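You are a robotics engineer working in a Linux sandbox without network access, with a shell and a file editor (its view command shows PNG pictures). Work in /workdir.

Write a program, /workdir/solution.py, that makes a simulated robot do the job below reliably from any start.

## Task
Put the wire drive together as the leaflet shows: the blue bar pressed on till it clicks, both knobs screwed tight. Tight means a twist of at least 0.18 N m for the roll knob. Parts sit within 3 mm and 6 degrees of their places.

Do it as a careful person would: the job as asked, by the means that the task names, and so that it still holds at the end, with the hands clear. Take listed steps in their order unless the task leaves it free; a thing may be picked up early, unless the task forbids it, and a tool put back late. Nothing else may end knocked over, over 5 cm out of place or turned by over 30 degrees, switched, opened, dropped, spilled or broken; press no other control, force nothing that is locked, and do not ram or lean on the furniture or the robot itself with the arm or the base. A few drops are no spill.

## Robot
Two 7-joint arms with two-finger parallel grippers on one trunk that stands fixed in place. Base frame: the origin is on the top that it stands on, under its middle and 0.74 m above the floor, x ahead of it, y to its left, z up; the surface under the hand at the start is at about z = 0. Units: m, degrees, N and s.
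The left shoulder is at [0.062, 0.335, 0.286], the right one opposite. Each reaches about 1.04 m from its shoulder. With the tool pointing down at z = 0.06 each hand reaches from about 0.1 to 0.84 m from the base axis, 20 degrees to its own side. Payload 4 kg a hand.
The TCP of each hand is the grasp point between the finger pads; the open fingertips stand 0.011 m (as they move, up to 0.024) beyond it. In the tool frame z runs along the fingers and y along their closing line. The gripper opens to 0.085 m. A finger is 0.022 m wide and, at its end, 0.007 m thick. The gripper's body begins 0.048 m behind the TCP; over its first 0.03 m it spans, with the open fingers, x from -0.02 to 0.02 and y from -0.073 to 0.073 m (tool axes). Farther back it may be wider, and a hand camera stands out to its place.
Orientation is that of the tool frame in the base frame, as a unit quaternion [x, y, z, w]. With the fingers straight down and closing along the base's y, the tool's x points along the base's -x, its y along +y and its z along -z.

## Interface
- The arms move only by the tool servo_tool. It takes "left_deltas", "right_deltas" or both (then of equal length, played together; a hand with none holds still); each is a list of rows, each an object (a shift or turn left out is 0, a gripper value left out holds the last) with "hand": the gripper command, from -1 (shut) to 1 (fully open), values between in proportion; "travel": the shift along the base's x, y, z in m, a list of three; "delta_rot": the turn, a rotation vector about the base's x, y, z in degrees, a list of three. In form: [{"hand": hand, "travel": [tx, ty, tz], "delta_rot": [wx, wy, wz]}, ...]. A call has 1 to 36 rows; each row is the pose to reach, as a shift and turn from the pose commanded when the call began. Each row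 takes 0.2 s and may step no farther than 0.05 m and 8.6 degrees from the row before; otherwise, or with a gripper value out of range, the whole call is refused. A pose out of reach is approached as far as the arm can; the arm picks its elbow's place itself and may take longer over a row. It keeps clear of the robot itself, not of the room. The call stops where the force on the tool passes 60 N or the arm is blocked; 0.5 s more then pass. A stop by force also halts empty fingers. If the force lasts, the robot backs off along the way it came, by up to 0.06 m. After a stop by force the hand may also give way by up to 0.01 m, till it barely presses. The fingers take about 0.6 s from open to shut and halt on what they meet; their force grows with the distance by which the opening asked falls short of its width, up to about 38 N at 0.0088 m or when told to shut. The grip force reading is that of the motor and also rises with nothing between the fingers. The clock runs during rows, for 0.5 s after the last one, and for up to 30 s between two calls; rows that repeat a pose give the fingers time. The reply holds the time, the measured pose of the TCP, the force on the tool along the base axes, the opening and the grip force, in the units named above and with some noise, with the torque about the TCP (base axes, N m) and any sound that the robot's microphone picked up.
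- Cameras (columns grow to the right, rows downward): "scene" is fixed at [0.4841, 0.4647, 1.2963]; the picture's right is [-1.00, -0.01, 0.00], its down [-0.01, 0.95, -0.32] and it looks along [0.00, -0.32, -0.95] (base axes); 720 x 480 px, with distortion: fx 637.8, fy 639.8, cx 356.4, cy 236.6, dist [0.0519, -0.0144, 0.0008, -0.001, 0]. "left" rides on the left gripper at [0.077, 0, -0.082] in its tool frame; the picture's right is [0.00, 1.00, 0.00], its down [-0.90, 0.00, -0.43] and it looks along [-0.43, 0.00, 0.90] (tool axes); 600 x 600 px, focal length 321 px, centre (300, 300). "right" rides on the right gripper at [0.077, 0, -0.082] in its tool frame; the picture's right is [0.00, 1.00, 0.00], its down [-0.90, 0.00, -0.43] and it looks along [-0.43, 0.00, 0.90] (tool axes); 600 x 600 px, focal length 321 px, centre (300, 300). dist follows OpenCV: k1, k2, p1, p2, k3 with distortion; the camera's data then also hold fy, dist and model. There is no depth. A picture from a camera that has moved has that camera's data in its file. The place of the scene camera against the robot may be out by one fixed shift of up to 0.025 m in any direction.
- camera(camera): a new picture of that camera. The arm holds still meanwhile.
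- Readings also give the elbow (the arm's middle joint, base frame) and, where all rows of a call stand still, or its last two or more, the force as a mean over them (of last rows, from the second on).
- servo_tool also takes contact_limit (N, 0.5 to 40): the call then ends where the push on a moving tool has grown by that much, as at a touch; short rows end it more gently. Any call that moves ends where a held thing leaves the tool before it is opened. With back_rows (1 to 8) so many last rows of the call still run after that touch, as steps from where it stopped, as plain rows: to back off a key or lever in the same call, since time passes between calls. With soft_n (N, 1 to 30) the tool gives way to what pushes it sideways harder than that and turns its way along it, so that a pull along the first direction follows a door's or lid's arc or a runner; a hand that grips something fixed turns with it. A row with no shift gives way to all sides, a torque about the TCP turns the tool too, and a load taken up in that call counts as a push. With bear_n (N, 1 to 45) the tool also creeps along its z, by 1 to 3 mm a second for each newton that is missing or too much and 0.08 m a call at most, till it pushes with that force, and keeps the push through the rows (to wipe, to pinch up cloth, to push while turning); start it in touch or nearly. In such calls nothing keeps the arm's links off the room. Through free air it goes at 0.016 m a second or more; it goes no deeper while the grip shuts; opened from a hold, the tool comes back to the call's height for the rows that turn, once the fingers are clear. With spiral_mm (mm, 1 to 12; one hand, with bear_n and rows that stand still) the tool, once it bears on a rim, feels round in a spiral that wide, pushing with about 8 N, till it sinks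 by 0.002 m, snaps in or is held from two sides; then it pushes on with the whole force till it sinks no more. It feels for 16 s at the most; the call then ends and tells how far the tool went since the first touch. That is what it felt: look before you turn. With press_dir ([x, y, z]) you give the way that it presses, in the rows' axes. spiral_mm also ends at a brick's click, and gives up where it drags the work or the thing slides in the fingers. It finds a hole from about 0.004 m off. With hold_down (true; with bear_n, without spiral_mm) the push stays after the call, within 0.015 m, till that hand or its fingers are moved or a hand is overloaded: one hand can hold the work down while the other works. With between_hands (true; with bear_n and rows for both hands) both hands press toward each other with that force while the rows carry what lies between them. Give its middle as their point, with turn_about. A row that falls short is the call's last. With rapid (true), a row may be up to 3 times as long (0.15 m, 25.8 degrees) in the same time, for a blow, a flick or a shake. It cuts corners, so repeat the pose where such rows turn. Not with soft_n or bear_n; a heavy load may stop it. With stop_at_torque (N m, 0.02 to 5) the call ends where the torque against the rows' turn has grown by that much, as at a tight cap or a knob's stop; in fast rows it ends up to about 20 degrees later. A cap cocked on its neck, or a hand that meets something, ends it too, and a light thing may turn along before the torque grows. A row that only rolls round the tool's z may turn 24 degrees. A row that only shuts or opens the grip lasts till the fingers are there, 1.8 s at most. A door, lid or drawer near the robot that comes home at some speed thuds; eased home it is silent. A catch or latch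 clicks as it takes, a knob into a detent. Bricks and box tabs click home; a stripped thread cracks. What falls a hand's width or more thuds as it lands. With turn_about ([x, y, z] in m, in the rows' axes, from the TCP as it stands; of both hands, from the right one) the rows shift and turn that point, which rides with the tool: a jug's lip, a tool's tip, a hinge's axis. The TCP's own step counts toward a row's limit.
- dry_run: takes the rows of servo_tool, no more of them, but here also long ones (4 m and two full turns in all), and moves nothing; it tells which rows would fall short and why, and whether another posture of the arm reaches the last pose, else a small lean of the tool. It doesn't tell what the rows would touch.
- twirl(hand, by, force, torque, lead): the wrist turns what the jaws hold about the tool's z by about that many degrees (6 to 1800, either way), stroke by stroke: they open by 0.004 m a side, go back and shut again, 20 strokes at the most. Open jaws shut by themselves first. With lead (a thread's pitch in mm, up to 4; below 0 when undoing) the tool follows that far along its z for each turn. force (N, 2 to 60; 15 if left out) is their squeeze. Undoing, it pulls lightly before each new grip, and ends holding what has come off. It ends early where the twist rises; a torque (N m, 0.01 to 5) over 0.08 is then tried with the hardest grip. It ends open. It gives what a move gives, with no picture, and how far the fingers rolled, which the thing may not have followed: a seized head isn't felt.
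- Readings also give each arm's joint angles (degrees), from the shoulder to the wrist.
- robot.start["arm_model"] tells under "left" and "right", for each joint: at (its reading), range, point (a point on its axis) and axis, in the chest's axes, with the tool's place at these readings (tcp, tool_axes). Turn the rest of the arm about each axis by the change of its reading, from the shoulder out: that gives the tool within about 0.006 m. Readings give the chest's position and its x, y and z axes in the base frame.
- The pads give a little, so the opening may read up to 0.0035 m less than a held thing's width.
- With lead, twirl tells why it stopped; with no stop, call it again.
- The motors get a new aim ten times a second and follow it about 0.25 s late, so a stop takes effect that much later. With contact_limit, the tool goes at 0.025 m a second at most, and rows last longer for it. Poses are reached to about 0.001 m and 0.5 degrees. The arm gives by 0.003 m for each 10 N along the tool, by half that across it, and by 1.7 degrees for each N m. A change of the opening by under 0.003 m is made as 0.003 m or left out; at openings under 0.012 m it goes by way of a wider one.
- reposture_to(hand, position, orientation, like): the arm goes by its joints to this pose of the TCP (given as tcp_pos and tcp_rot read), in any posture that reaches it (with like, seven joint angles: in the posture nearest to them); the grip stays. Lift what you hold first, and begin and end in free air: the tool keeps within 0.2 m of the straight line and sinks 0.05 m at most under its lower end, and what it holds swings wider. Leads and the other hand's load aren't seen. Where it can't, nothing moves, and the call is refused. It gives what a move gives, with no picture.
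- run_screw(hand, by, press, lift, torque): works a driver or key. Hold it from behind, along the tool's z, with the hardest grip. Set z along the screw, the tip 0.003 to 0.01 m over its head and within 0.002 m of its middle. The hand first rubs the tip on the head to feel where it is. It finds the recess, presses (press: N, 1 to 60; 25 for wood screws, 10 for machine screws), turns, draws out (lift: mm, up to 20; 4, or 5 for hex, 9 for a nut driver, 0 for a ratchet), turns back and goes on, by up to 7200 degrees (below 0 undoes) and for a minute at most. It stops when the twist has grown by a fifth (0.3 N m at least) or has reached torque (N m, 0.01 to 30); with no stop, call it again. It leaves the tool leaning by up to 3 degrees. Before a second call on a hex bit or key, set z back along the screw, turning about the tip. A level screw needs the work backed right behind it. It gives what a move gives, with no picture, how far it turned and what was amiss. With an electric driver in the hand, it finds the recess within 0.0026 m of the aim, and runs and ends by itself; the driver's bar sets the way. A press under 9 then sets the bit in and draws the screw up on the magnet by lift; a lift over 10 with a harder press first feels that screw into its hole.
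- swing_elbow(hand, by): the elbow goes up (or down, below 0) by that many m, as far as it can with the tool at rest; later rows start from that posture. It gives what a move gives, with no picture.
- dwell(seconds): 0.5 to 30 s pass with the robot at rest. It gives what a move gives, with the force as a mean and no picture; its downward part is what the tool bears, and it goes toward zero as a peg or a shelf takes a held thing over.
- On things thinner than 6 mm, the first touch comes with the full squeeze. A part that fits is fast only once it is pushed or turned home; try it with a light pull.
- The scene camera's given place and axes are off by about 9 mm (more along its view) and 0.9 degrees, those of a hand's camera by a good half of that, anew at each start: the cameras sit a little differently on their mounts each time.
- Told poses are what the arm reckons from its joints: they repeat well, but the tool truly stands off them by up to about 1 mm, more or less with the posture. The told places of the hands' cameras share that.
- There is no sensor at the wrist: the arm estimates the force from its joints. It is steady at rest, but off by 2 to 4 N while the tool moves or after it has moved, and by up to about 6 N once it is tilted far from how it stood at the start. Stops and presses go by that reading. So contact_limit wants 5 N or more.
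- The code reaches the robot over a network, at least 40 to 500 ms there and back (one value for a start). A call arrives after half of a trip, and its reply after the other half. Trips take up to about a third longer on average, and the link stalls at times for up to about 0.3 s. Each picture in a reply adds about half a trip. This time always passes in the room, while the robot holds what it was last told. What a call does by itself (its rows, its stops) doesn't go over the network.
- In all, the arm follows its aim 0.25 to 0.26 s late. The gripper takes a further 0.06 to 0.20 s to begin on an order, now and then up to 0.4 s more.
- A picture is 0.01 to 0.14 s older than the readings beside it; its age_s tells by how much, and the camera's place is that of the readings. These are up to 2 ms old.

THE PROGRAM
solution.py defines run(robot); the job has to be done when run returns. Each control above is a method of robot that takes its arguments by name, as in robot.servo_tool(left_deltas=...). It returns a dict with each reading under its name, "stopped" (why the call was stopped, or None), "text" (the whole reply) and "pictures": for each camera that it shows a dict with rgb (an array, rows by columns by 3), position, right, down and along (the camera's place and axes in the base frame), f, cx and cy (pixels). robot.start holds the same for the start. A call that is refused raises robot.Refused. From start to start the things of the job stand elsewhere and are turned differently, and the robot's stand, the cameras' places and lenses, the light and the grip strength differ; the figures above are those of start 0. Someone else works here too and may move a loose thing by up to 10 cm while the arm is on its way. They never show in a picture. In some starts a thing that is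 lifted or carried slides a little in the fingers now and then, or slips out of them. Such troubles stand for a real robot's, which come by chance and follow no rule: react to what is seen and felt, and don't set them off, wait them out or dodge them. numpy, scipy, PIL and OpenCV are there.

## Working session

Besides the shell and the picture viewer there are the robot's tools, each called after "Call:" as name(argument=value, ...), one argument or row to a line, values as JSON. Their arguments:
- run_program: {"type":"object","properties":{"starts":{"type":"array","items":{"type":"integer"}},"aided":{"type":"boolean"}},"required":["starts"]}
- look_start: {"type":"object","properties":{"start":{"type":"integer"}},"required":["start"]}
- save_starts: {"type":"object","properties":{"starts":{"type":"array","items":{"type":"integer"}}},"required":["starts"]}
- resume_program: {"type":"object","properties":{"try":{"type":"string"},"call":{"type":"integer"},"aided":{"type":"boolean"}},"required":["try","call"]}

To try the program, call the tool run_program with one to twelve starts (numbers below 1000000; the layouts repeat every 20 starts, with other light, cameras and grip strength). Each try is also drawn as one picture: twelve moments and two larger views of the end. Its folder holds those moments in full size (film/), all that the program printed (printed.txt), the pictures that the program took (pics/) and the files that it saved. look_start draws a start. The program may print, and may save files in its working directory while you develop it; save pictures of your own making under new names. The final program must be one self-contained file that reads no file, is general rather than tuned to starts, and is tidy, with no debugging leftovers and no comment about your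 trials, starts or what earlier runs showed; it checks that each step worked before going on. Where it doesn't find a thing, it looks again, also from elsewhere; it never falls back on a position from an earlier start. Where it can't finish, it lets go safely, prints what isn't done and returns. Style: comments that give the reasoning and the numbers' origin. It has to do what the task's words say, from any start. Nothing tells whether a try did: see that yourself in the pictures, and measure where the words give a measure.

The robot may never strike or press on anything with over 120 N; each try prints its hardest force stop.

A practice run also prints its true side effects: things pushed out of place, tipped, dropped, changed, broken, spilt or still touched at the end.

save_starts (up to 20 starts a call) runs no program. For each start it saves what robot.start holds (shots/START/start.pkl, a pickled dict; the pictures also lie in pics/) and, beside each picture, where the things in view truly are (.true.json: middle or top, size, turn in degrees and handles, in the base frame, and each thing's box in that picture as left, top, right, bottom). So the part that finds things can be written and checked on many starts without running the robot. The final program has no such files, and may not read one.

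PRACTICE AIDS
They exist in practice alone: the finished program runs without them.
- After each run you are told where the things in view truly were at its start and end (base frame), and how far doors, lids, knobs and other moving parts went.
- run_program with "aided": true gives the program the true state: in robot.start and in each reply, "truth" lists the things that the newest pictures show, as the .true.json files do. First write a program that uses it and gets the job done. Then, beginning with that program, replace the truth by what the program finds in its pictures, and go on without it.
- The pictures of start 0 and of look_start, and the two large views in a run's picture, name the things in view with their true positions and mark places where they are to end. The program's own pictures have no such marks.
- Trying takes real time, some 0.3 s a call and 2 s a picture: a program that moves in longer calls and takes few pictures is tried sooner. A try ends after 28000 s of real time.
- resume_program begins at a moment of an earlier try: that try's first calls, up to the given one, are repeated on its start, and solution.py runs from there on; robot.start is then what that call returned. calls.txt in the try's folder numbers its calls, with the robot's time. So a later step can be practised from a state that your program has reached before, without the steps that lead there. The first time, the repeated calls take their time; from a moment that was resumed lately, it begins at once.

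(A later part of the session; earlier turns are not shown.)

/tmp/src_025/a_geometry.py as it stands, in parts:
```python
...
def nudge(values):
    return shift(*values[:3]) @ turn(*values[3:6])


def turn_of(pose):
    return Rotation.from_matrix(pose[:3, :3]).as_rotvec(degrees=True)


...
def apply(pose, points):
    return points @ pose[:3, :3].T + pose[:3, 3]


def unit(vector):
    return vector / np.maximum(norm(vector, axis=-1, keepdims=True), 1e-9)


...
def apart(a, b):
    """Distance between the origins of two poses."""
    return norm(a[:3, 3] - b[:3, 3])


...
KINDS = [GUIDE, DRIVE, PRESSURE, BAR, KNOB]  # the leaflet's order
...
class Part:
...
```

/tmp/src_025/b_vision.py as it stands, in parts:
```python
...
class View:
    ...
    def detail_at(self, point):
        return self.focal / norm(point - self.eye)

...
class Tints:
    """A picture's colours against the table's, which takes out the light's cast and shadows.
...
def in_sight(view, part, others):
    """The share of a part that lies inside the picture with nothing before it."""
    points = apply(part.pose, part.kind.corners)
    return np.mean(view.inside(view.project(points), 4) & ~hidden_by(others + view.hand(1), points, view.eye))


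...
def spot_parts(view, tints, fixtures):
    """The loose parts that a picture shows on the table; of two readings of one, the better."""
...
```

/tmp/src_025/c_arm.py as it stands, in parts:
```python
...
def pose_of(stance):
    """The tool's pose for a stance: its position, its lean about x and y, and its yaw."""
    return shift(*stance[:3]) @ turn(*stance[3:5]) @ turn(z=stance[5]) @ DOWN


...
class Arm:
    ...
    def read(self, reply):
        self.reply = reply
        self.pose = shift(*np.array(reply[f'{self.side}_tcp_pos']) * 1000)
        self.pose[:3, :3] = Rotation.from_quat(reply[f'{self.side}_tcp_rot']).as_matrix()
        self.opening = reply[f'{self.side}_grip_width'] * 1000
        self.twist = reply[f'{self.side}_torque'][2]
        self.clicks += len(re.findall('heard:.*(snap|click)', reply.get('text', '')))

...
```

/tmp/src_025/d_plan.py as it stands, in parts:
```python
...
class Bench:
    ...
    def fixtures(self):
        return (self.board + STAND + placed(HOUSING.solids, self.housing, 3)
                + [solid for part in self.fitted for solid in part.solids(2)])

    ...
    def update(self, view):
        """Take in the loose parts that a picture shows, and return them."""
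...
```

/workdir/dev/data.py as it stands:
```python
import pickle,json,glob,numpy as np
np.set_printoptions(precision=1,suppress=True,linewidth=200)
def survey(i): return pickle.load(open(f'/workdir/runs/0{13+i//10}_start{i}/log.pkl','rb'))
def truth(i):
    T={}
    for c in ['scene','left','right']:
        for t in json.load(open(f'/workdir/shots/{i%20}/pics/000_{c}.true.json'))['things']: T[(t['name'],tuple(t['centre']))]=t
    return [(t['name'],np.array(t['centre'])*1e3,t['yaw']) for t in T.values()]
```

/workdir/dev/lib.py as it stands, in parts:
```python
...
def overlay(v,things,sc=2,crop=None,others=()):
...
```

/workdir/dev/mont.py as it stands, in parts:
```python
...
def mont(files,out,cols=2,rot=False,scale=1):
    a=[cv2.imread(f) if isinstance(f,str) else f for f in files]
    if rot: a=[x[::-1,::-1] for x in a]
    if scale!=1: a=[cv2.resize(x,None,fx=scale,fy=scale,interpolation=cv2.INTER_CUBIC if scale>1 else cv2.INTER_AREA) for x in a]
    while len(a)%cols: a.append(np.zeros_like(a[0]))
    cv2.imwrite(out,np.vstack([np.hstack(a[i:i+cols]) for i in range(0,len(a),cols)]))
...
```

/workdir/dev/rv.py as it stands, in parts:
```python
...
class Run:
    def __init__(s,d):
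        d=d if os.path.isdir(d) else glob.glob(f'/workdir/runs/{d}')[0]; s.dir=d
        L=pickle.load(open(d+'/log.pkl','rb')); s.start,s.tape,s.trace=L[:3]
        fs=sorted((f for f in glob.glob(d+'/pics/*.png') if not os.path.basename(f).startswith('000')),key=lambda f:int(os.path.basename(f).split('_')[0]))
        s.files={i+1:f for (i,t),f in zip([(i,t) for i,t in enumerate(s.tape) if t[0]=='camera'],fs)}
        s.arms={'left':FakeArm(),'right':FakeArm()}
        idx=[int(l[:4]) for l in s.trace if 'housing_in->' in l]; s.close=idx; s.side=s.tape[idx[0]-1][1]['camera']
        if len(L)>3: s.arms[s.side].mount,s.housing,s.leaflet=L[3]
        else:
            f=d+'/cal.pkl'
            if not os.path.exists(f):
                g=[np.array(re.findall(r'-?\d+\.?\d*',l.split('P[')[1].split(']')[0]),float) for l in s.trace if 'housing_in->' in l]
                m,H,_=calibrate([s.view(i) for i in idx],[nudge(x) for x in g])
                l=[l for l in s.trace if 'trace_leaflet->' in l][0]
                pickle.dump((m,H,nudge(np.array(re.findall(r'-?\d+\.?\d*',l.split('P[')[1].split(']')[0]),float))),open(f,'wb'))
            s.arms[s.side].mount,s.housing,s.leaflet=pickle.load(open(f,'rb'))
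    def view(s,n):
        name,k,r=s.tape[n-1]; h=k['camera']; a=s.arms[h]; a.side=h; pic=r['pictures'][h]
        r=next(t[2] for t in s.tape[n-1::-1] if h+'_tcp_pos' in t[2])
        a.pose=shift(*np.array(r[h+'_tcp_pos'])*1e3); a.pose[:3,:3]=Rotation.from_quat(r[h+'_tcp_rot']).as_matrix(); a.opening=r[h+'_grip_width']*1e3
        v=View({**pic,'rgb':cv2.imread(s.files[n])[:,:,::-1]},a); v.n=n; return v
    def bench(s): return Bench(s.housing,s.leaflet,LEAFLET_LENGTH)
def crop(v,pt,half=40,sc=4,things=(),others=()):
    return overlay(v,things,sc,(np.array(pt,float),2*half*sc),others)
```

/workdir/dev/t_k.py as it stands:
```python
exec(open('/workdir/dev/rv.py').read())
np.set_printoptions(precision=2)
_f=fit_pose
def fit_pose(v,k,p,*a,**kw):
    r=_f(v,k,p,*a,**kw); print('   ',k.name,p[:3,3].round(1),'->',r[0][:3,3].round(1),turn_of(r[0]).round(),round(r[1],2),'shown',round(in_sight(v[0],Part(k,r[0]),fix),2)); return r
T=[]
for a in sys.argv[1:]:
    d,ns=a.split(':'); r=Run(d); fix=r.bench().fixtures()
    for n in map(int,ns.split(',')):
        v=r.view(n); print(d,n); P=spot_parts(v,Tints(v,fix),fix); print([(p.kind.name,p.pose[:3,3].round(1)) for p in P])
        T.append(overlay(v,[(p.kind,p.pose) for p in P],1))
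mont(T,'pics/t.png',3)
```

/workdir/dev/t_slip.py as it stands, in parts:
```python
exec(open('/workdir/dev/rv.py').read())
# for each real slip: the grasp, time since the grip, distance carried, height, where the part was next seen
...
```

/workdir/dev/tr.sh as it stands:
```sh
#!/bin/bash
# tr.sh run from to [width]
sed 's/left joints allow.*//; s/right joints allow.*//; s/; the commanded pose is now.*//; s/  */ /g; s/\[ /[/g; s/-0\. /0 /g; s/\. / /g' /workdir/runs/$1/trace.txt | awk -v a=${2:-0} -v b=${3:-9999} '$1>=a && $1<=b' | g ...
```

```bash
cd /workdir && dev/tr.sh 026_start318 100 142 200 | sed 's/ q7.*//' | head -60; python3 dev/t_k.py 026_start318:119,123 | tail -30
```

```text
100 follow-> True t214 T[761.1 89.5 29.2 10.3 -10.6 -134.3]
102 fit P[762.6 92.2 6.1 0 0 -43.6] moved [-0.79, 0.72, 0.15] [0 0 0.2] s0.94
102 -> None L([-3.12, -1.07, 23.43] [12.1 -11.4 -90.2] w36.0 s0.94) 
102 set_down 
104 follow-> True t223 T[397.2 -26 73.5 2.4 -14.8 -170.4]
105 follow-> True t227 T[397.6 -26.6 29.8 1.9 -14.7 -170.9]
107 follow-> True t231 T[380 -29.3 96.6 2 -14.7 -170.9]
108 update-> [<drive roll P[400.3 -26 6 0 0 9.2] d1.5>] 
108 find drive roll P[495.3 69.4 67 0 0 -0.3] 
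108 -> <drive roll P[400.3 -26 6 0 0 9.2] d1.5> 
108 approach <drive roll P[400.3 -26 6 0 0 9.2] d1.5> 
108 grasp-> G(T[396.4 -26.6 27.1 0 0 -170.8] w36+10 direct)  
110 follow-> True t236 T[395.9 -26.7 96.5 -0.2 -0.1 -170.8]
111 update-> [<drive roll P[400.3 -25.8 6 0 0 9.5] d1.4>] 
111 grasp-> G(T[396.3 -26.4 27.1 0 0 -170.5] w36+10 direct)  
111 -> [<drive roll P[400.3 -25.8 6 0 0 9.5] d1.4>, G(T[396.3 -26.4 27.1 0 0 -170.5] w36+10 direct)] 
111 take <drive roll P[400.3 -25.8 6 0 0 9.5] d1.4> G(T[396.3 -26.4 27.1 0 0 -170.5] w36+10 direct) 
112 follow-> True t241 T[396.2 -26.1 27.5 0.3 0 -170.8]
114 fit P[400.5 -25 6.2 0 0 8.7] moved [0.3, 0.41, 0.22] [0 0 -0.1] s0.95
114 -> None L([4.23, -0.36, 21.58] [0 -0.5 -179.5] w36.0 s0.95) 
114 insert P[495.3 69.4 67 0 0 -0.3] T[495.3 73.4 88.1 0 0 89.7] 
116 follow-> False t246 T[398.6 -23 118.1 -0.1 0 -173.8]
116 !! Setback the drive roll slipped out
116 recover drive roll P[495.3 69.4 67 0 0 -0.3] 
116 look_at [398.6 -23 0 ] 150 
118 follow-> True t248 T[398.2 -22.9 149.7 -0.2 -0.2 -179.9]
119 update-> [<drive roll P[398.5 -23.9 6 0 0 8.8] d1.3>, <pressure roll P[313.8 -89.3 6 0 0 -7.5] d1.1>] 
119 -> [<drive roll P[398.5 -23.9 6 0 0 8.8] d1.3>, <pressure roll P[313.8 -89.3 6 0 0 -7.5] d1.1>] 
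119 search_housing drive roll 
119 find drive roll P[495.3 69.4 67 0 0 -0.3] 
119 -> <drive roll P[398.5 -23.9 6 0 0 8.8] d1.3> 
119 approach <drive roll P[398.5 -23.9 6 0 0 8.8] d1.3> 
119 grasp-> G(T[394.6 -24.5 27.1 0 0 -171.2] w36+10 direct)  
122 follow-> True t254 T[395.2 -24.3 97.7 0.3 0.4 -171.4]
123 update-> [] 
123 !! Setback the drive roll is not where it was
123 recover drive roll P[495.3 69.4 67 0 0 -0.3] 
123 look_at [395.2 -24.3 0 ] 150 
125 follow-> True t258 T[394.9 -24.4 149.8 -0.1 -0.1 -179.9]
126 update-> [<keeper bar P[269 10.7 7.8 0 0 171.8] d1.0>, <pressure roll P[410 -18.4 15 -31.5 85.9 31.5] d0.8>] 
126 -> [<keeper bar P[269 10.7 7.8 0 0 171.8] d1.0>, <pressure roll P[410 -18.4 15 -31.5 85.9 31.5] d0.8>] 
126 search_housing drive roll 
129 follow-> True t267 T[530.8 52.5 150.1 0.3 -0.1 60.2]
132 follow-> True t272 T[531 52.8 149.8 -0.2 -0.2 149.9]
135 follow-> True t277 T[530.5 52.8 150.1 0 -0.5 -120 ]
139 follow-> True t288 T[531.2 52.4 150.1 0.6 0 0.5]
140 update-> [] 
140 update-> [<pressure roll P[312.7 -89 6 0 0 -5 ] d0.8>] 
140 update-> [<roll knob P[476.1 220.6 15.5 0 0 0 ] d1.1>] 
140 update-> [<roll knob P[476.1 220.6 15.5 0 0 0 ] d1.0>] 
140 perched_part-> None  (9s cpu)
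140 find drive roll P[495.3 69.4 67 0 0 -0.3] 
140 look_at [500 0 0.] 200 
142 follow-> True t306 T[500 0.2 199.4 0.2 -0.1 60 ]
026_start318 119
    drive roll [314.6 -86.6   6. ] -> [315.1 -85.7   6. ] [-0. -0.  1.] 0.54 shown 1.0
    drive roll [321.4 -84.4  18. ] -> [321.6 -84.5  18. ] [-35.  85.  35.] 0.46 shown 1.0
    drive roll [397.9 -23.3   6. ] -> [398.5 -23.9   6. ] [-0.  0.  9.] 0.96 shown 1.0
    drive roll [407.4 -15.8  18. ] -> [407.6 -15.4  18. ] [-45.  81.  45.] 0.51 shown 1.0
    pressure roll [314.9 -89.3   6. ] -> [313.8 -89.3   6. ] [ 0. -0. -8.] 0.97 shown 1.0
    pressure roll [318.4 -85.7  15. ] -> [319.2 -84.6  15. ] [ 0. 90. -0.] 0.5 shown 1.0
[('drive roll', array([398.5, -23.9,   6. ])), ('pressure roll', array([313.8, -89.3,   6. ]))]
026_start318 123
    drive roll [406.  -14.5  18. ] -> [405.3 -14.2  18. ] [-55.  77.  55.] 0.45 shown 1.0
    roll knob [176.7 171.5  15.5] -> [176.2 170.5  15.5] [-0.  0. -0.] 0.28 shown 0.45
    roll knob [173.7 176.1  13.4] -> [171.6 174.9  13.4] [-103.   33.  110.] 0.32 shown 0.47
    roll knob [161.5 183.   13.4] -> [160.8 181.9  13.4] [101. -35. 108.] 0.48 shown 0.4
    pressure roll [403.8 -12.6  15. ] -> [403.8 -13.1  15. ] [-55.  77.  55.] 0.47 shown 1.0
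    pressure roll [402.1 -11.6  15. ] -> [401.7 -11.9  15. ] [-68.  70.  68.] 0.55 shown 1.0
[]
```

View /workdir/pics/t.png

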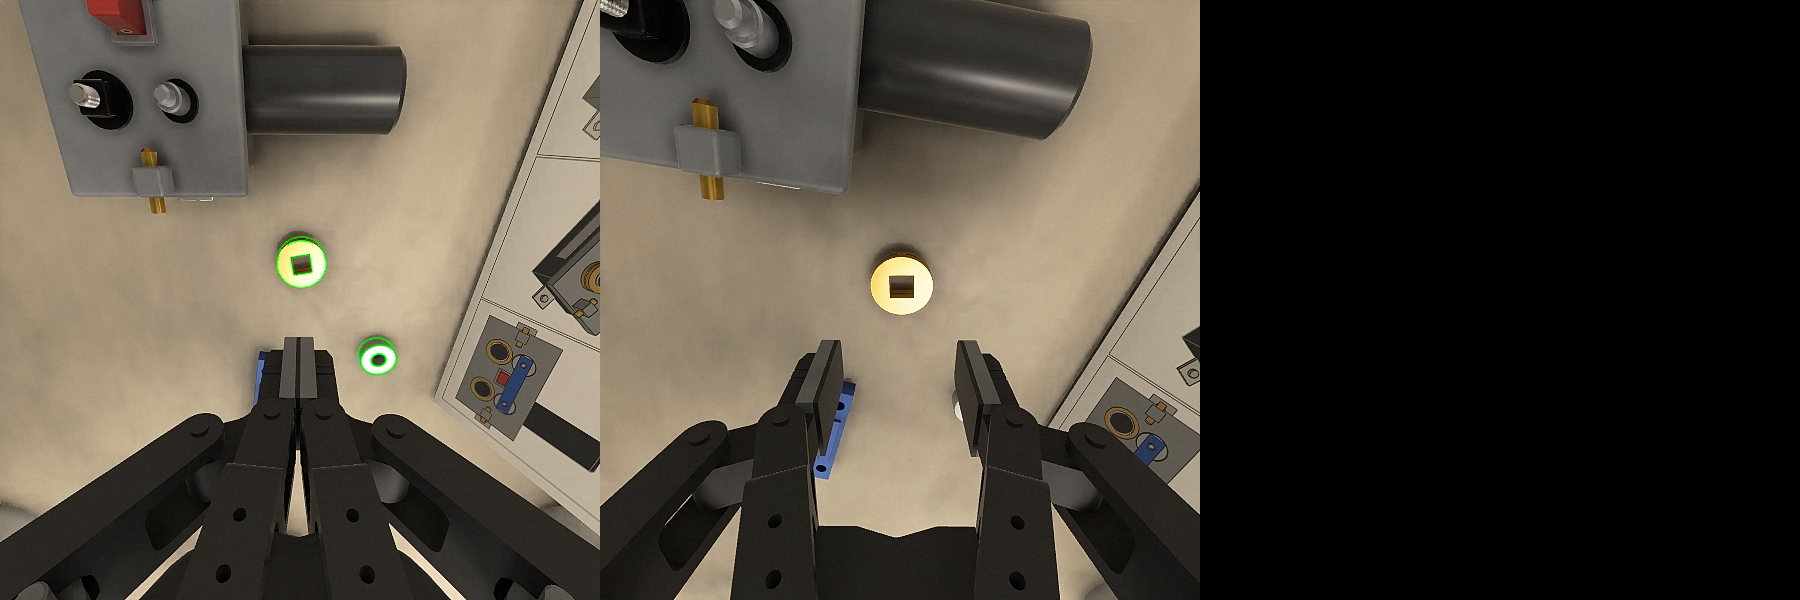

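```bash
cd /workdir && cat > dev/t_nw.py <<'E'
exec(open('/workdir/dev/rv.py').read())
# pictures at which a part was "not where it was" or missed
T=[]
for g in sys.argv[2:]:
  for d in sorted(glob.glob('runs/'+g)):
    r=Run(d); fix=r.bench().fixtures(); c=0
    for i,l in enumerate(r.trace):
        if re.match(r' *\d+ +(approach|take) +<',l): last=l
        if sys.argv[1] in l and '!!' in l and c<3:
            c+=1; n=max(k for k in r.files if k<=int(l[:4])); pt=[float(x) for x in re.findall(r'-?\d+\.?\d*',re.split(r'[PT]\[',last)[1])[:3]]
            v=r.view(n); P=spot_parts(v,Tints(v,fix),fix); im=crop(v,pt,75,2,[(p.kind,p.pose) for p in P])
            cv2.putText(im,f"{d[-3:]} {n} {re.search('<([a-z ]+) [PT]',last).group(1)}",(3,14),0,.5,(0,255,255)); T.append(im)
mont(T,'pics/t.png',6)
E
python3 dev/t_nw.py 'not where' '026*' '022*'
```

```text
(no output)
```

View /workdir/pics/t.png

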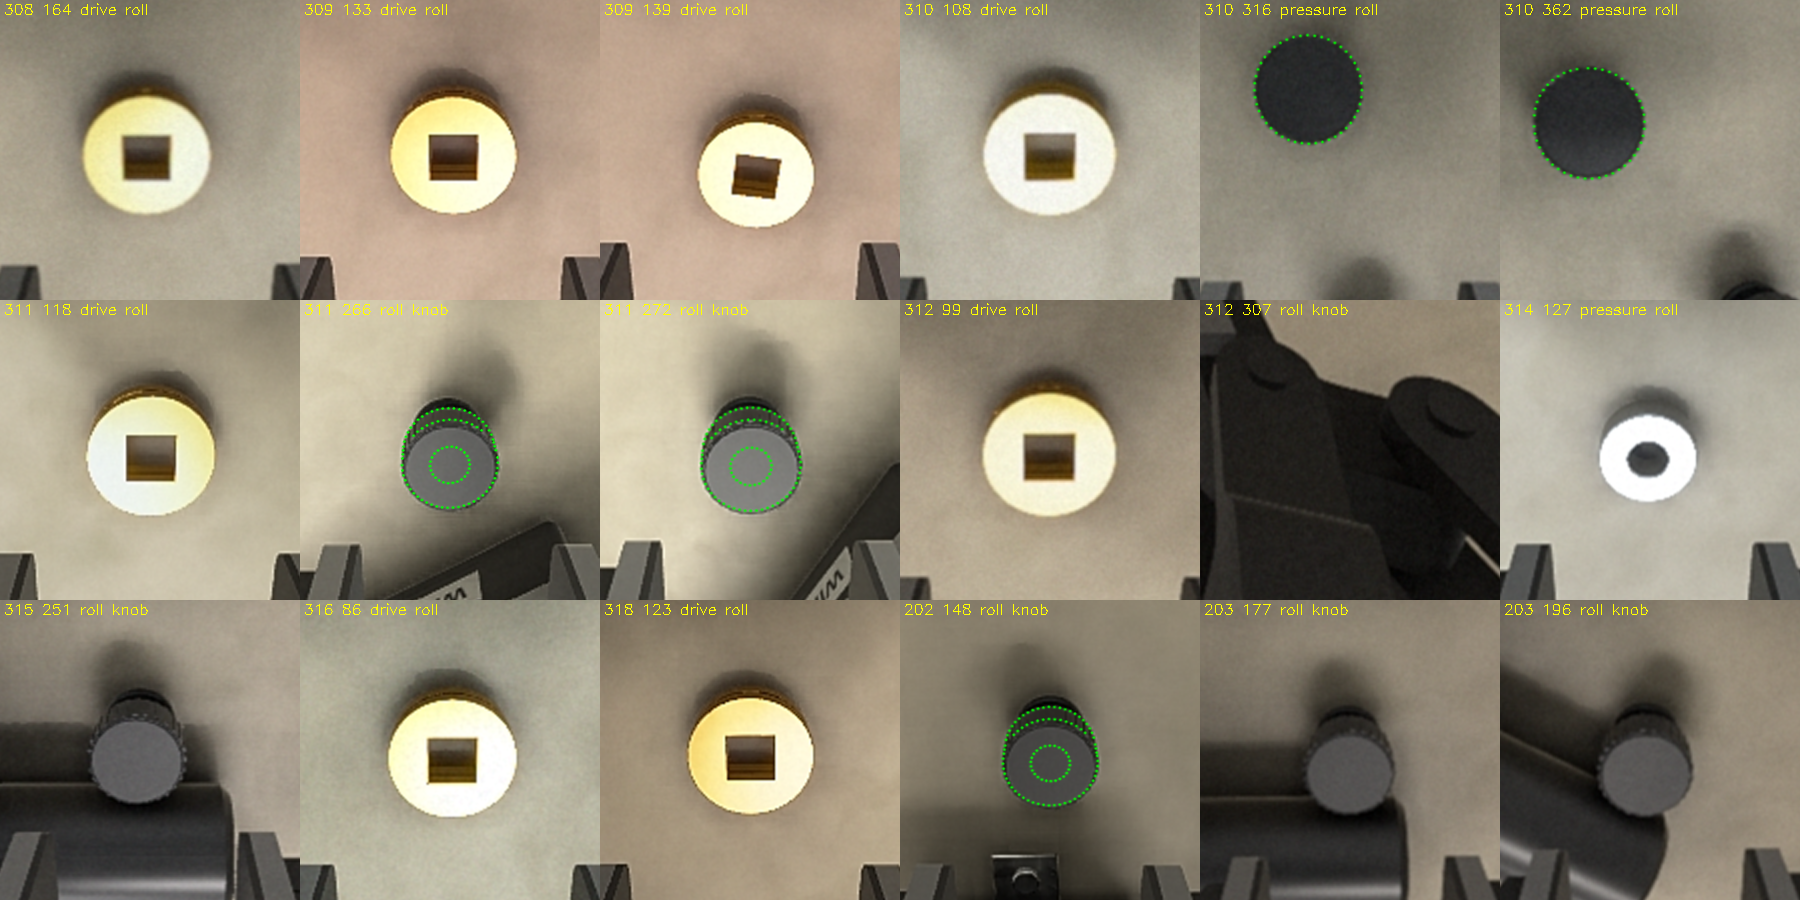

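```bash
cd /workdir && dev/tr.sh 026_start317 343 372 220 | sed 's/ q7.*Tz//' | head -30; grep -n "thud" runs/026_start317/trace.txt | cut -c1-60; python3 - <<'E'
exec(open('/workdir/dev/rv.py').read())
T=[]
for d,n,pt in [('026_start308',295,(447,-38,8)),('026_start308',298,(447,-38,8)),('026_start310',458,(556,-92,15)),('026_start310',461,(556,-92,15)),('026_start310',167,(580,50,70)),('026_start317',348,(546,19,70))]:
    r=Run(d); n=min(k for k in r.files if k>=n); T.append(overlay(r.view(n),[],1))
mont(T,'pics/t.png',3)
E
```

```text
343 fit P[423.9 -109.6 15.4 0 0 0 ] moved [0.11, -0.27, -0.08] [0 0 -0.] s0.88
343 -> None L([-0.58, 0.28, 27.48] [0 -0.1 -139.7] w26.2 s0.88) 
343 insert P[545.9 19.1 88.5 0 0 0.6] T[545.9 19.1 116 0 0 160.6] 
345 follow-> False t723 T[543.4 24.3 133.9 0.1 -0.1 161.8]0.07 stopped in row 15 (left hand): the held thing left the tool
345 !! Setback the roll knob slipped out
345 recover roll knob P[545.9 19.1 88.5 0 0 0.6] 
347 follow-> True t724 T[546.3 19.7 158.1 0.1 -0.1 150 ]0.0 heard: thud, thud 
350 follow-> True t728 T[545.6 19.2 158.9 -0.1 0.1 60 ]-0.01 
353 follow-> True t734 T[545.9 18.3 158.4 -0.2 -0.3 -119.8]0.02 
354 fit P[545.5 19.3 97.1 1.6 0.5 0.6] moved [-0.47, 0.23, 0.57] [1.6 0.5 0 ] s0.26
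354 height_over-> None  
354 search_housing roll knob 
357 follow-> True t742 T[576.7 -0.9 150.1 -0.1 -0.5 59.8]-0.03 
360 follow-> True t746 T[576.6 -1.3 150.5 -0.4 0.1 150 ]0.04 
363 follow-> True t750 T[574.8 -0.5 149.9 -0.2 0.6 -120.1]0.03 
367 follow-> True t759 T[576.8 -0.6 149.7 0.6 -0.3 -0.2]0.18 
368 update-> [] 
368 update-> [] 
368 update-> [] 
368 update-> [] 
368 perched_part-> None  (10s cpu)
368 find roll knob P[545.9 19.1 88.5 0 0 0.6] 
368 look_at [500 0 0.] 200 
370 follow-> True t774 T[499.7 -0.2 200.5 -0.1 -0.3 60.2]-0.08 
371 update-> [] 
371 -> [] 
371 look_at [700 0 0.] 200 
248:150      follow-> False t254 T[617.1  67.8 115.5   0.1  
545:347        follow-> True t724 T[546.3  19.7 158.1   0.1 
```

View /workdir/pics/t.png

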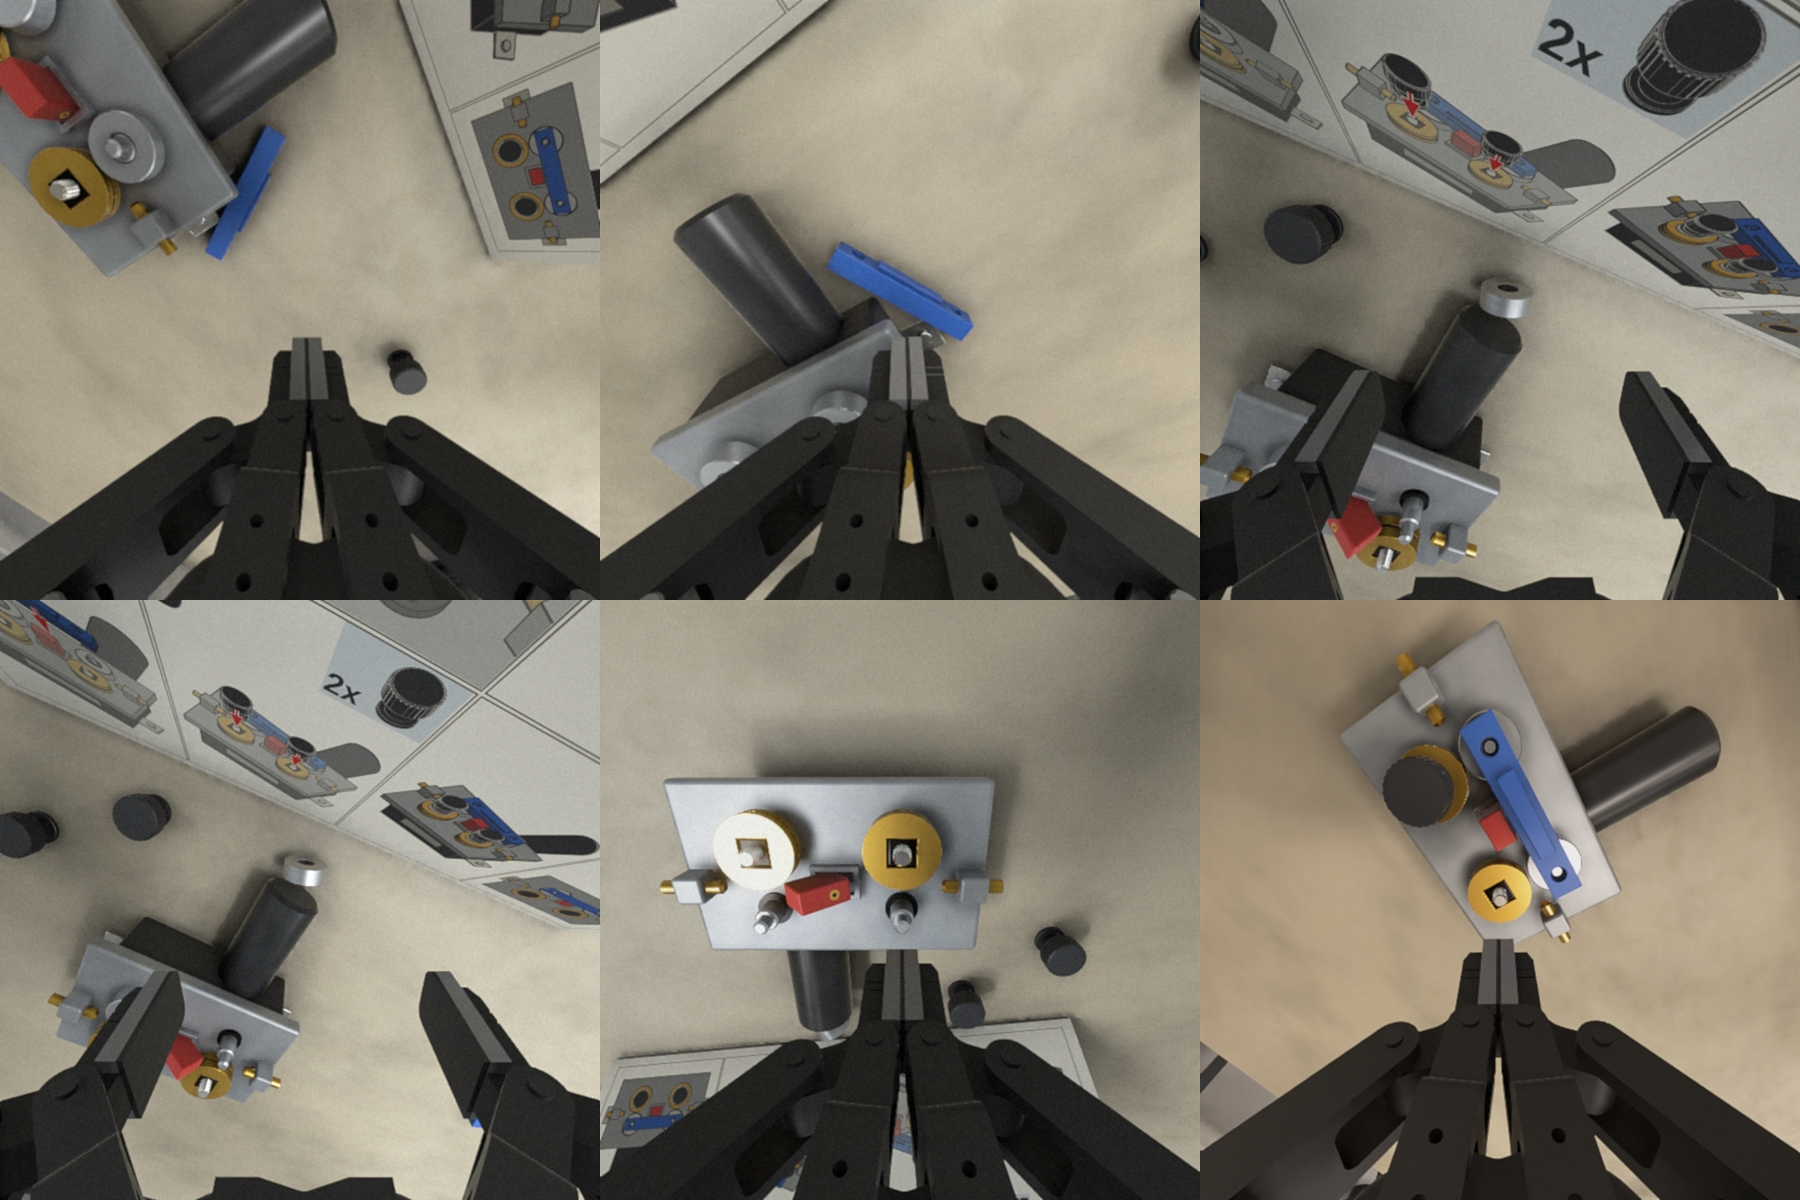

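```bash
cd /workdir && cat dev/lib.py dev/t_reg.py dev/t_cmp.py dev/t_g.py dev/sub.py; nproc; ls shots shots/0; ls -d runs/*/ | while read d; do [ -f $d/log.pkl ] && [ -d $d/pics ] && echo -n "$(basename $d) "; done
```

```text
import sys,glob,pickle,time; sys.path.insert(0,'/workdir/dev')
exec(compile(''.join(open(f).read() for f in sorted(glob.glob('/workdir/src/[a-z]_*.py'))),'/workdir/built.py','exec'))
from data import *; from mont import mont
class FakeArm:
    def __init__(s): s.mount=np.eye(4)
def views_of(L,arms=None,hand='left'):
    arms=arms if arms is not None else {}; V=[]
    for c in L:
        h=c.get('hand',hand); a=arms.setdefault(h,FakeArm()); st=c['state']; a.side=h
        a.pose=shift(*np.array(st[h+'_tcp_pos'])*1e3); a.pose[:3,:3]=Rotation.from_quat(st[h+'_tcp_rot']).as_matrix(); a.opening=st[h+'_grip_width']*1e3
        v=View(c,a); v.tag=c.get('tag'); V.append(v)
    return V
def overlay(v,things,sc=2,crop=None,others=()):
    im=cv2.resize(v.rgb[:,:,::-1].astype(np.uint8),None,fx=sc,fy=sc,interpolation=cv2.INTER_CUBIC)
    for shape,pose,*col in things:
        _,px,_=v.expected_edges(shape,inv(v.pose)@pose,list(others))
        for u in (px+.5)*sc-.5: cv2.circle(im,tuple((u*16).astype(int).tolist()),int(6*sc),col[0] if col else (0,255,0),-1,cv2.LINE_AA,4)
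    if crop is not None:
        u=v.project(crop[0][None])[0]*sc; im=cv2.getRectSubPix(im,(crop[1],crop[1]),tuple(map(float,u)))
    return im
# t_reg.py SRC out.pkl : spot parts in a sample of all pictures
import sys
src=sys.argv[1]
code=open('/workdir/dev/rv.py').read().replace("open('/workdir/dev/lib.py').read()","open('/workdir/dev/lib.py').read().replace('/workdir/src/',src+'/')")
exec(code); cv2.setNumThreads(1)
out={}; t0=time.time()
for d in sorted(glob.glob('/workdir/runs/02[012]_*')+glob.glob('/workdir/runs/018_*')):
    r=Run(d); fix=r.bench().fixtures(); seen=[]
    ns=sorted({int(l[:4]) for l in r.trace if 'update->' in l})
    for n in ns:
        if n not in r.files or n>520: continue
        v=r.view(n)
        if any(apart(v.tool,t)<3 and norm(turn_of(inv(t)@v.tool))<3 for t in seen): continue
        seen.append(v.tool)
        out[os.path.basename(d),n]=[(p.kind.name,p.pose,p.trust) for p in spot_parts(v,Tints(v,fix),fix)]
pickle.dump(out,open(sys.argv[2],'wb')); print(len(out),time.time()-t0)
exec(open('/workdir/dev/rv.py').read())
A,B=[pickle.load(open(f,'rb')) for f in sys.argv[1:3]]; K={k.name:k for k in KINDS}; T=[]; R={}; same=0
def eq(a,b): return a[0]==b[0] and apart(a[1],b[1])<3 and abs(abs(a[1][2,2])-abs(b[1][2,2]))<.3
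for key in A:
    lost=[a for a in A[key] if not any(eq(a,b) for b in B[key])]; new=[b for b in B[key] if not any(eq(a,b) for a in A[key])]; same+=len(A[key])-len(lost)
    for col,L in (((0,0,255),lost),((0,255,0),new)):
        for name,pose,trust in L:
            r=R.setdefault(key[0],None) or Run(key[0]); R[key[0]]=r; v=r.view(key[1])
            im=crop(v,pose[:3,3],36,2,[(K[name],pose,col)]); cv2.putText(im,f'{key[0][1:3]}_{key[0][9:]} {key[1]} {name[:4]} {trust:.1f}',(1,10),0,.36,(0,255,255)); T.append(im)
print(same,len(T)); mont(T[:120],'pics/t.png',11)
exec(open('/workdir/dev/rv.py').read())
np.set_printoptions(precision=1)
# t_g.py run:n:step:x,y,z,rx,ry,rz[:perched]
for a in sys.argv[1:]:
    d,n,done,pose,*per=a.split(':'); r=Run(d); b=r.bench(); done=int(done); steps=[(k,b.housing@s) for k in KINDS for s in k.seats]
    b.fitted=[Part(*s) for s in steps[:done]]; kind,seat=steps[done]
    class R: start=next(t[2] for t in r.tape[int(n)::-1] if r.side+'_tcp_pos' in t[2])
    arm=Arm(R,r.side); P=Planner(arm,b); p=Part(kind,nudge([float(x) for x in pose.split(',')]),1,bool(per)); b.loose=[p]; t0=time.time()
    holds=P.holds(kind,seat); g=P.grasp(p,holds); print(a,kind.name,g and (stance_of(g.tool),g.width,g.gap),f'{time.time()-t0:.0f}s',flush=True)
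    if g and g.home is None:
        load=Load(kind,inv(g.tool)@p.pose,g.width,0); t=next(P.resting_places(load,holds)); print('    down',stance_of(t),'part z',(t@load.pose)[:3,2].round(2),(t@load.pose)[2,3].round(1),released(load,t).is_upright())
def sub(path, old, new):
    path='/workdir/'+path; s=open(path).read(); assert s.count(old)==1,(path,old,s.count(old)); open(path,'w').write(s.replace(old,new))
def swap(path, start, end, new):
    """replace from the line holding `start` up to (not including) `end`"""
    path='/workdir/'+path; s=open(path).read(); assert s.count(start)==1,(start,s.count(start)); i=s.index(start); j=s.index(end,i+len(start)) if end else len(s); open(path,'w').write(s[:i]+new+s[j:])
2
shots:
0
1
10
11
12
13
14
15
16
17
18
19
2
3
4
5
6
7
8
9

shots/0:
pics
start.pkl
004_start0 005_start0 006_start0 008_start0 009_start0 010_start0 013_start0 013_start1 013_start2 013_start3 013_start4 013_start5 013_start6 013_start7 013_start8 013_start9 014_start10 014_start11 014_start12 014_start13 014_start14 014_start15 014_start16 014_start17 014_start18 014_start19 018_start0 018_start12 018_start7 020_start106 020_start108 020_start109 020_start110 020_start111 020_start113 020_start114 020_start115 020_start116 020_start117 021_start120 021_start121 021_start124 021_start125 022_start200 022_start201 022_start202 022_start203 022_start204 022_start205 023_start206 023_start207 023_start208 023_start209 023_start211 023_start224 024_start212 024_start213 024_start214 024_start225 026_start308 026_start309 026_start310 026_start311 026_start312 026_start313 026_start314 026_start315 026_start316 026_start317 026_start318 026_start319 
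```

```bash
cd /workdir && cat > dev/mkset.py <<'E'
exec(open('/workdir/dev/rv.py').read())
# labelled pictures: a part is taken to lie where it was later gripped, from its first sighting there
K={k.name:k for k in KINDS}; out=[]
def parts(l):
    for name,c,nums in re.findall(r'<([a-z ]+) ([PT])\[([^\]]*)\] d',l):
        x=[float(t) for t in re.findall(r'-?\d+\.?\d*',nums)]; yield name,(nudge(x) if c=='P' else pose_of(np.array(x)))
for d in sorted(glob.glob('/workdir/runs/02[0-9]_*')):
    if not os.path.exists(d+'/log.pkl'): continue
    r=Run(d); ups=[(int(l[:4]),list(parts(l))) for l in r.trace if 'update->' in l]; labels=[]; last={}
    for l in r.trace:
        if re.match(r' *\d+ +take +<',l):
            (name,pose),=parts(l); n=int(l[:4])
            if abs(apply(pose,K[name].corners)[:,2].min())>.3: continue
            since=max([m for m,(nm,p) in last.items() if apart(p,pose)<25]+[0])
            first=min([m for m,P in ups if m>since and any(nm==name and apart(p,pose)<8 for nm,p in P)]+[n]); last[n]=(name,pose)
            labels.append((name,pose,0 if first<45 else first,n))
    seen=[]
    for n in sorted({m for m,_ in ups}|{k for k in r.files if k<45}):
        if n not in r.files or r.tape[n-1][1]['camera']!=r.side or n>560: continue
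        v=r.view(n)
        if any(apart(v.tool,t)<2 and norm(turn_of(inv(t)@v.tool))<2 for t in seen): continue
        seen.append(v.tool); done=sum('install' in l for l in r.trace if int(l[:4] if l[:4].strip().isdigit() else 9999)<n)
        out.append((os.path.basename(d),n,[(a,b) for a,b,n0,n1 in labels if n0<=n<=n1],[(a,b) for a,b,_,_ in labels]))
pickle.dump(out,open('dev/set.pkl','wb')); print(len(out))
E
python3 dev/mkset.py
cat > dev/t_set.py <<'E'
# t_set.py SRC out.pkl [every] : detection on the labelled pictures
import sys
src=sys.argv[1]
code=open('/workdir/dev/rv.py').read().replace("open('/workdir/dev/lib.py').read()","open('/workdir/dev/lib.py').read().replace('/workdir/src/',src+'/')")
exec(code); cv2.setNumThreads(1)
import multiprocessing as mp
S=pickle.load(open('/workdir/dev/set.pkl','rb')); S=[s for s in S if s[0][:3]>='022'][::int(sys.argv[3]) if len(sys.argv)>3 else 1]; K={k.name:k for k in KINDS}
def one(d):
    r=Run(d); fix=r.bench().fixtures(); out={}
    for dd,n,now,ever in S:
        if dd==d:
            v=r.view(n); out[d,n]=([(p.kind.name,p.pose,p.trust) for p in spot_parts(v,Tints(v,fix),fix)],[(a,b,in_sight(v,Part(K[a],b),fix),v.detail_at(b[:3,3]),unit(v.eye-b[:3,3])[2]) for a,b in now],ever)
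    return out
t0=time.time(); out={}
with mp.Pool(2) as p:
    for o in p.imap_unordered(one,sorted({s[0] for s in S})): out.update(o)
pickle.dump(out,open(sys.argv[2],'wb')); print(len(out),f'{time.time()-t0:.0f}s')
E
cat > dev/t_score.py <<'E'
exec(open('/workdir/dev/rv.py').read())
# t_score.py out.pkl [miss|wrong|extra] [min detail]
A=pickle.load(open(sys.argv[1],'rb')); K={k.name:k for k in KINDS}; C=Counter(); L={'miss':[],'wrong':[],'extra':[]}; md=float(sys.argv[3]) if len(sys.argv)>3 else .8
def same(a,b): return a[0]==b[0] and apart(a[1],b[1])<6 and (abs(a[1][2,2]-b[1][2,2])<.4 or K[a[0]].is_roll and abs(a[1][2,2]+b[1][2,2])<.4)
for key,(P,now,ever) in sorted(A.items()):
    for t in now:
        near=[p for p in P if apart(p[1],t[1])<20]; ok=any(same(p,t) for p in near)
        if t[2]>.95 and t[3]>.5 and t[4]>.45:
            C[t[0],'far' if t[3]<.8 else 'near','ok' if ok else 'wrong' if near else 'miss']+=1
            if not near and t[3]>md: L['miss'].append((key,t[0],t[1],t[3]))
        if near and not ok and t[3]>md: L['wrong'].append((key,*near[0]))
    for p in P:
        if not any(apart(p[1],t[1])<20 for t in ever) and p[2]>0.3*md: L['extra'].append((key,*p))
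for k in K: print(f'{k:14s}',*[f"{w}: {C[k,w,'ok']:4d} ok {C[k,w,'wrong']:3d} wrong {C[k,w,'miss']:3d} miss  " for w in ('near','far')])
print({k:len(v) for k,v in L.items()})
if len(sys.argv)>2:
    T=[];R={}; X=L[sys.argv[2]]; X=X[::len(X)//84+1]
    for key,name,pose,trust in X:
        r=R.setdefault(key[0],None) or Run(key[0]); R[key[0]]=r; v=r.view(key[1])
        im=crop(v,pose[:3,3],37,2,[(K[name],pose)] if sys.argv[2]!='miss' else []); cv2.putText(im,f'{key[0][1:3]}_{key[0][9:]} {key[1]} {name[:4]} {trust:.1f}',(1,10),0,.38,(0,255,255)); T.append(im)
    mont(T,'pics/t.png',12)
E
OMP_NUM_THREADS=1 OPENBLAS_NUM_THREADS=1 python3 dev/t_set.py /tmp/src_025 /tmp/d0.pkl 1; python3 dev/t_score.py /tmp/d0.pkl miss
```

```text
1596
Still running in the background as job /tmp/bash_jobs.1000/71fafd831b2d (pid 8184).
```

```bash
cat /tmp/bash_jobs.1000/71fafd831b2d/std*
```

```text
1596
1101 731s
wire guide     near:  194 ok   3 wrong   1 miss   far:   66 ok   1 wrong   0 miss  
drive roll     near:  357 ok   3 wrong  29 miss   far:  174 ok   0 wrong   5 miss  
pressure roll  near:  425 ok   4 wrong  20 miss   far:  147 ok   2 wrong   2 miss  
keeper bar     near:  125 ok   1 wrong   2 miss   far:   46 ok  11 wrong   0 miss  
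roll knob      near:  316 ok   8 wrong   6 miss   far:  104 ok   0 wrong   0 miss  
{'miss': 58, 'wrong': 46, 'extra': 325}
```

View /workdir/pics/t.png

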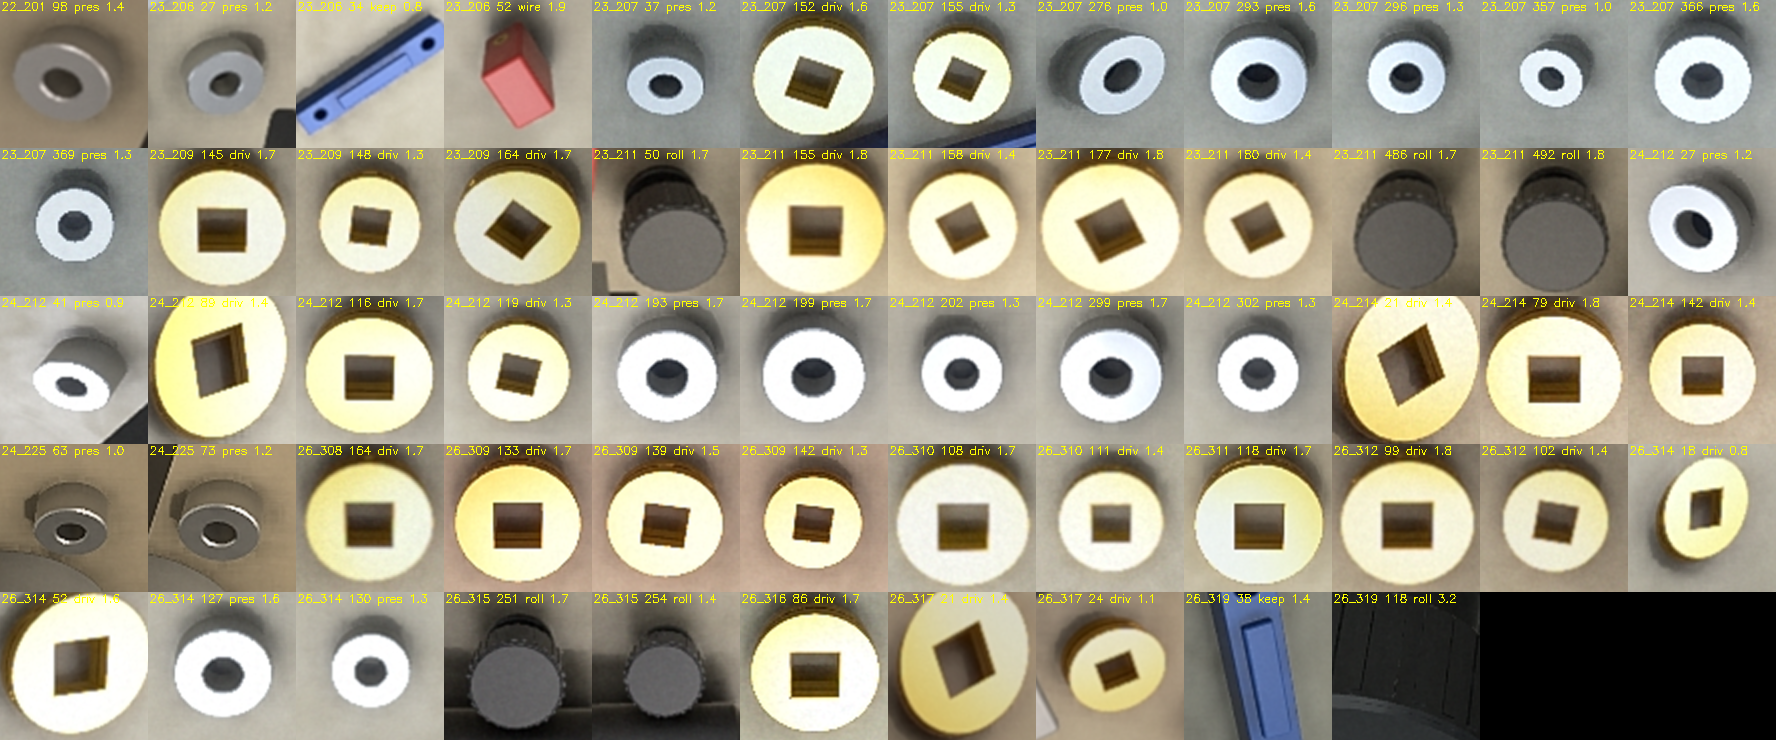

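```bash
cd /workdir && diff <(sed -n '/^class Tints/,/^def best_sil/p' /tmp/src_022/b_vision.py) <(sed -n '/^class Tints/,/^def best_sil/p' src/b_vision.py); python3 dev/t_score.py /tmp/d0.pkl wrong >/dev/null; cp pics/t.png pics/t1.png;  python3 dev/t_score.py /tmp/d0.pkl extra >/dev/null
```

```text
(no output)
```

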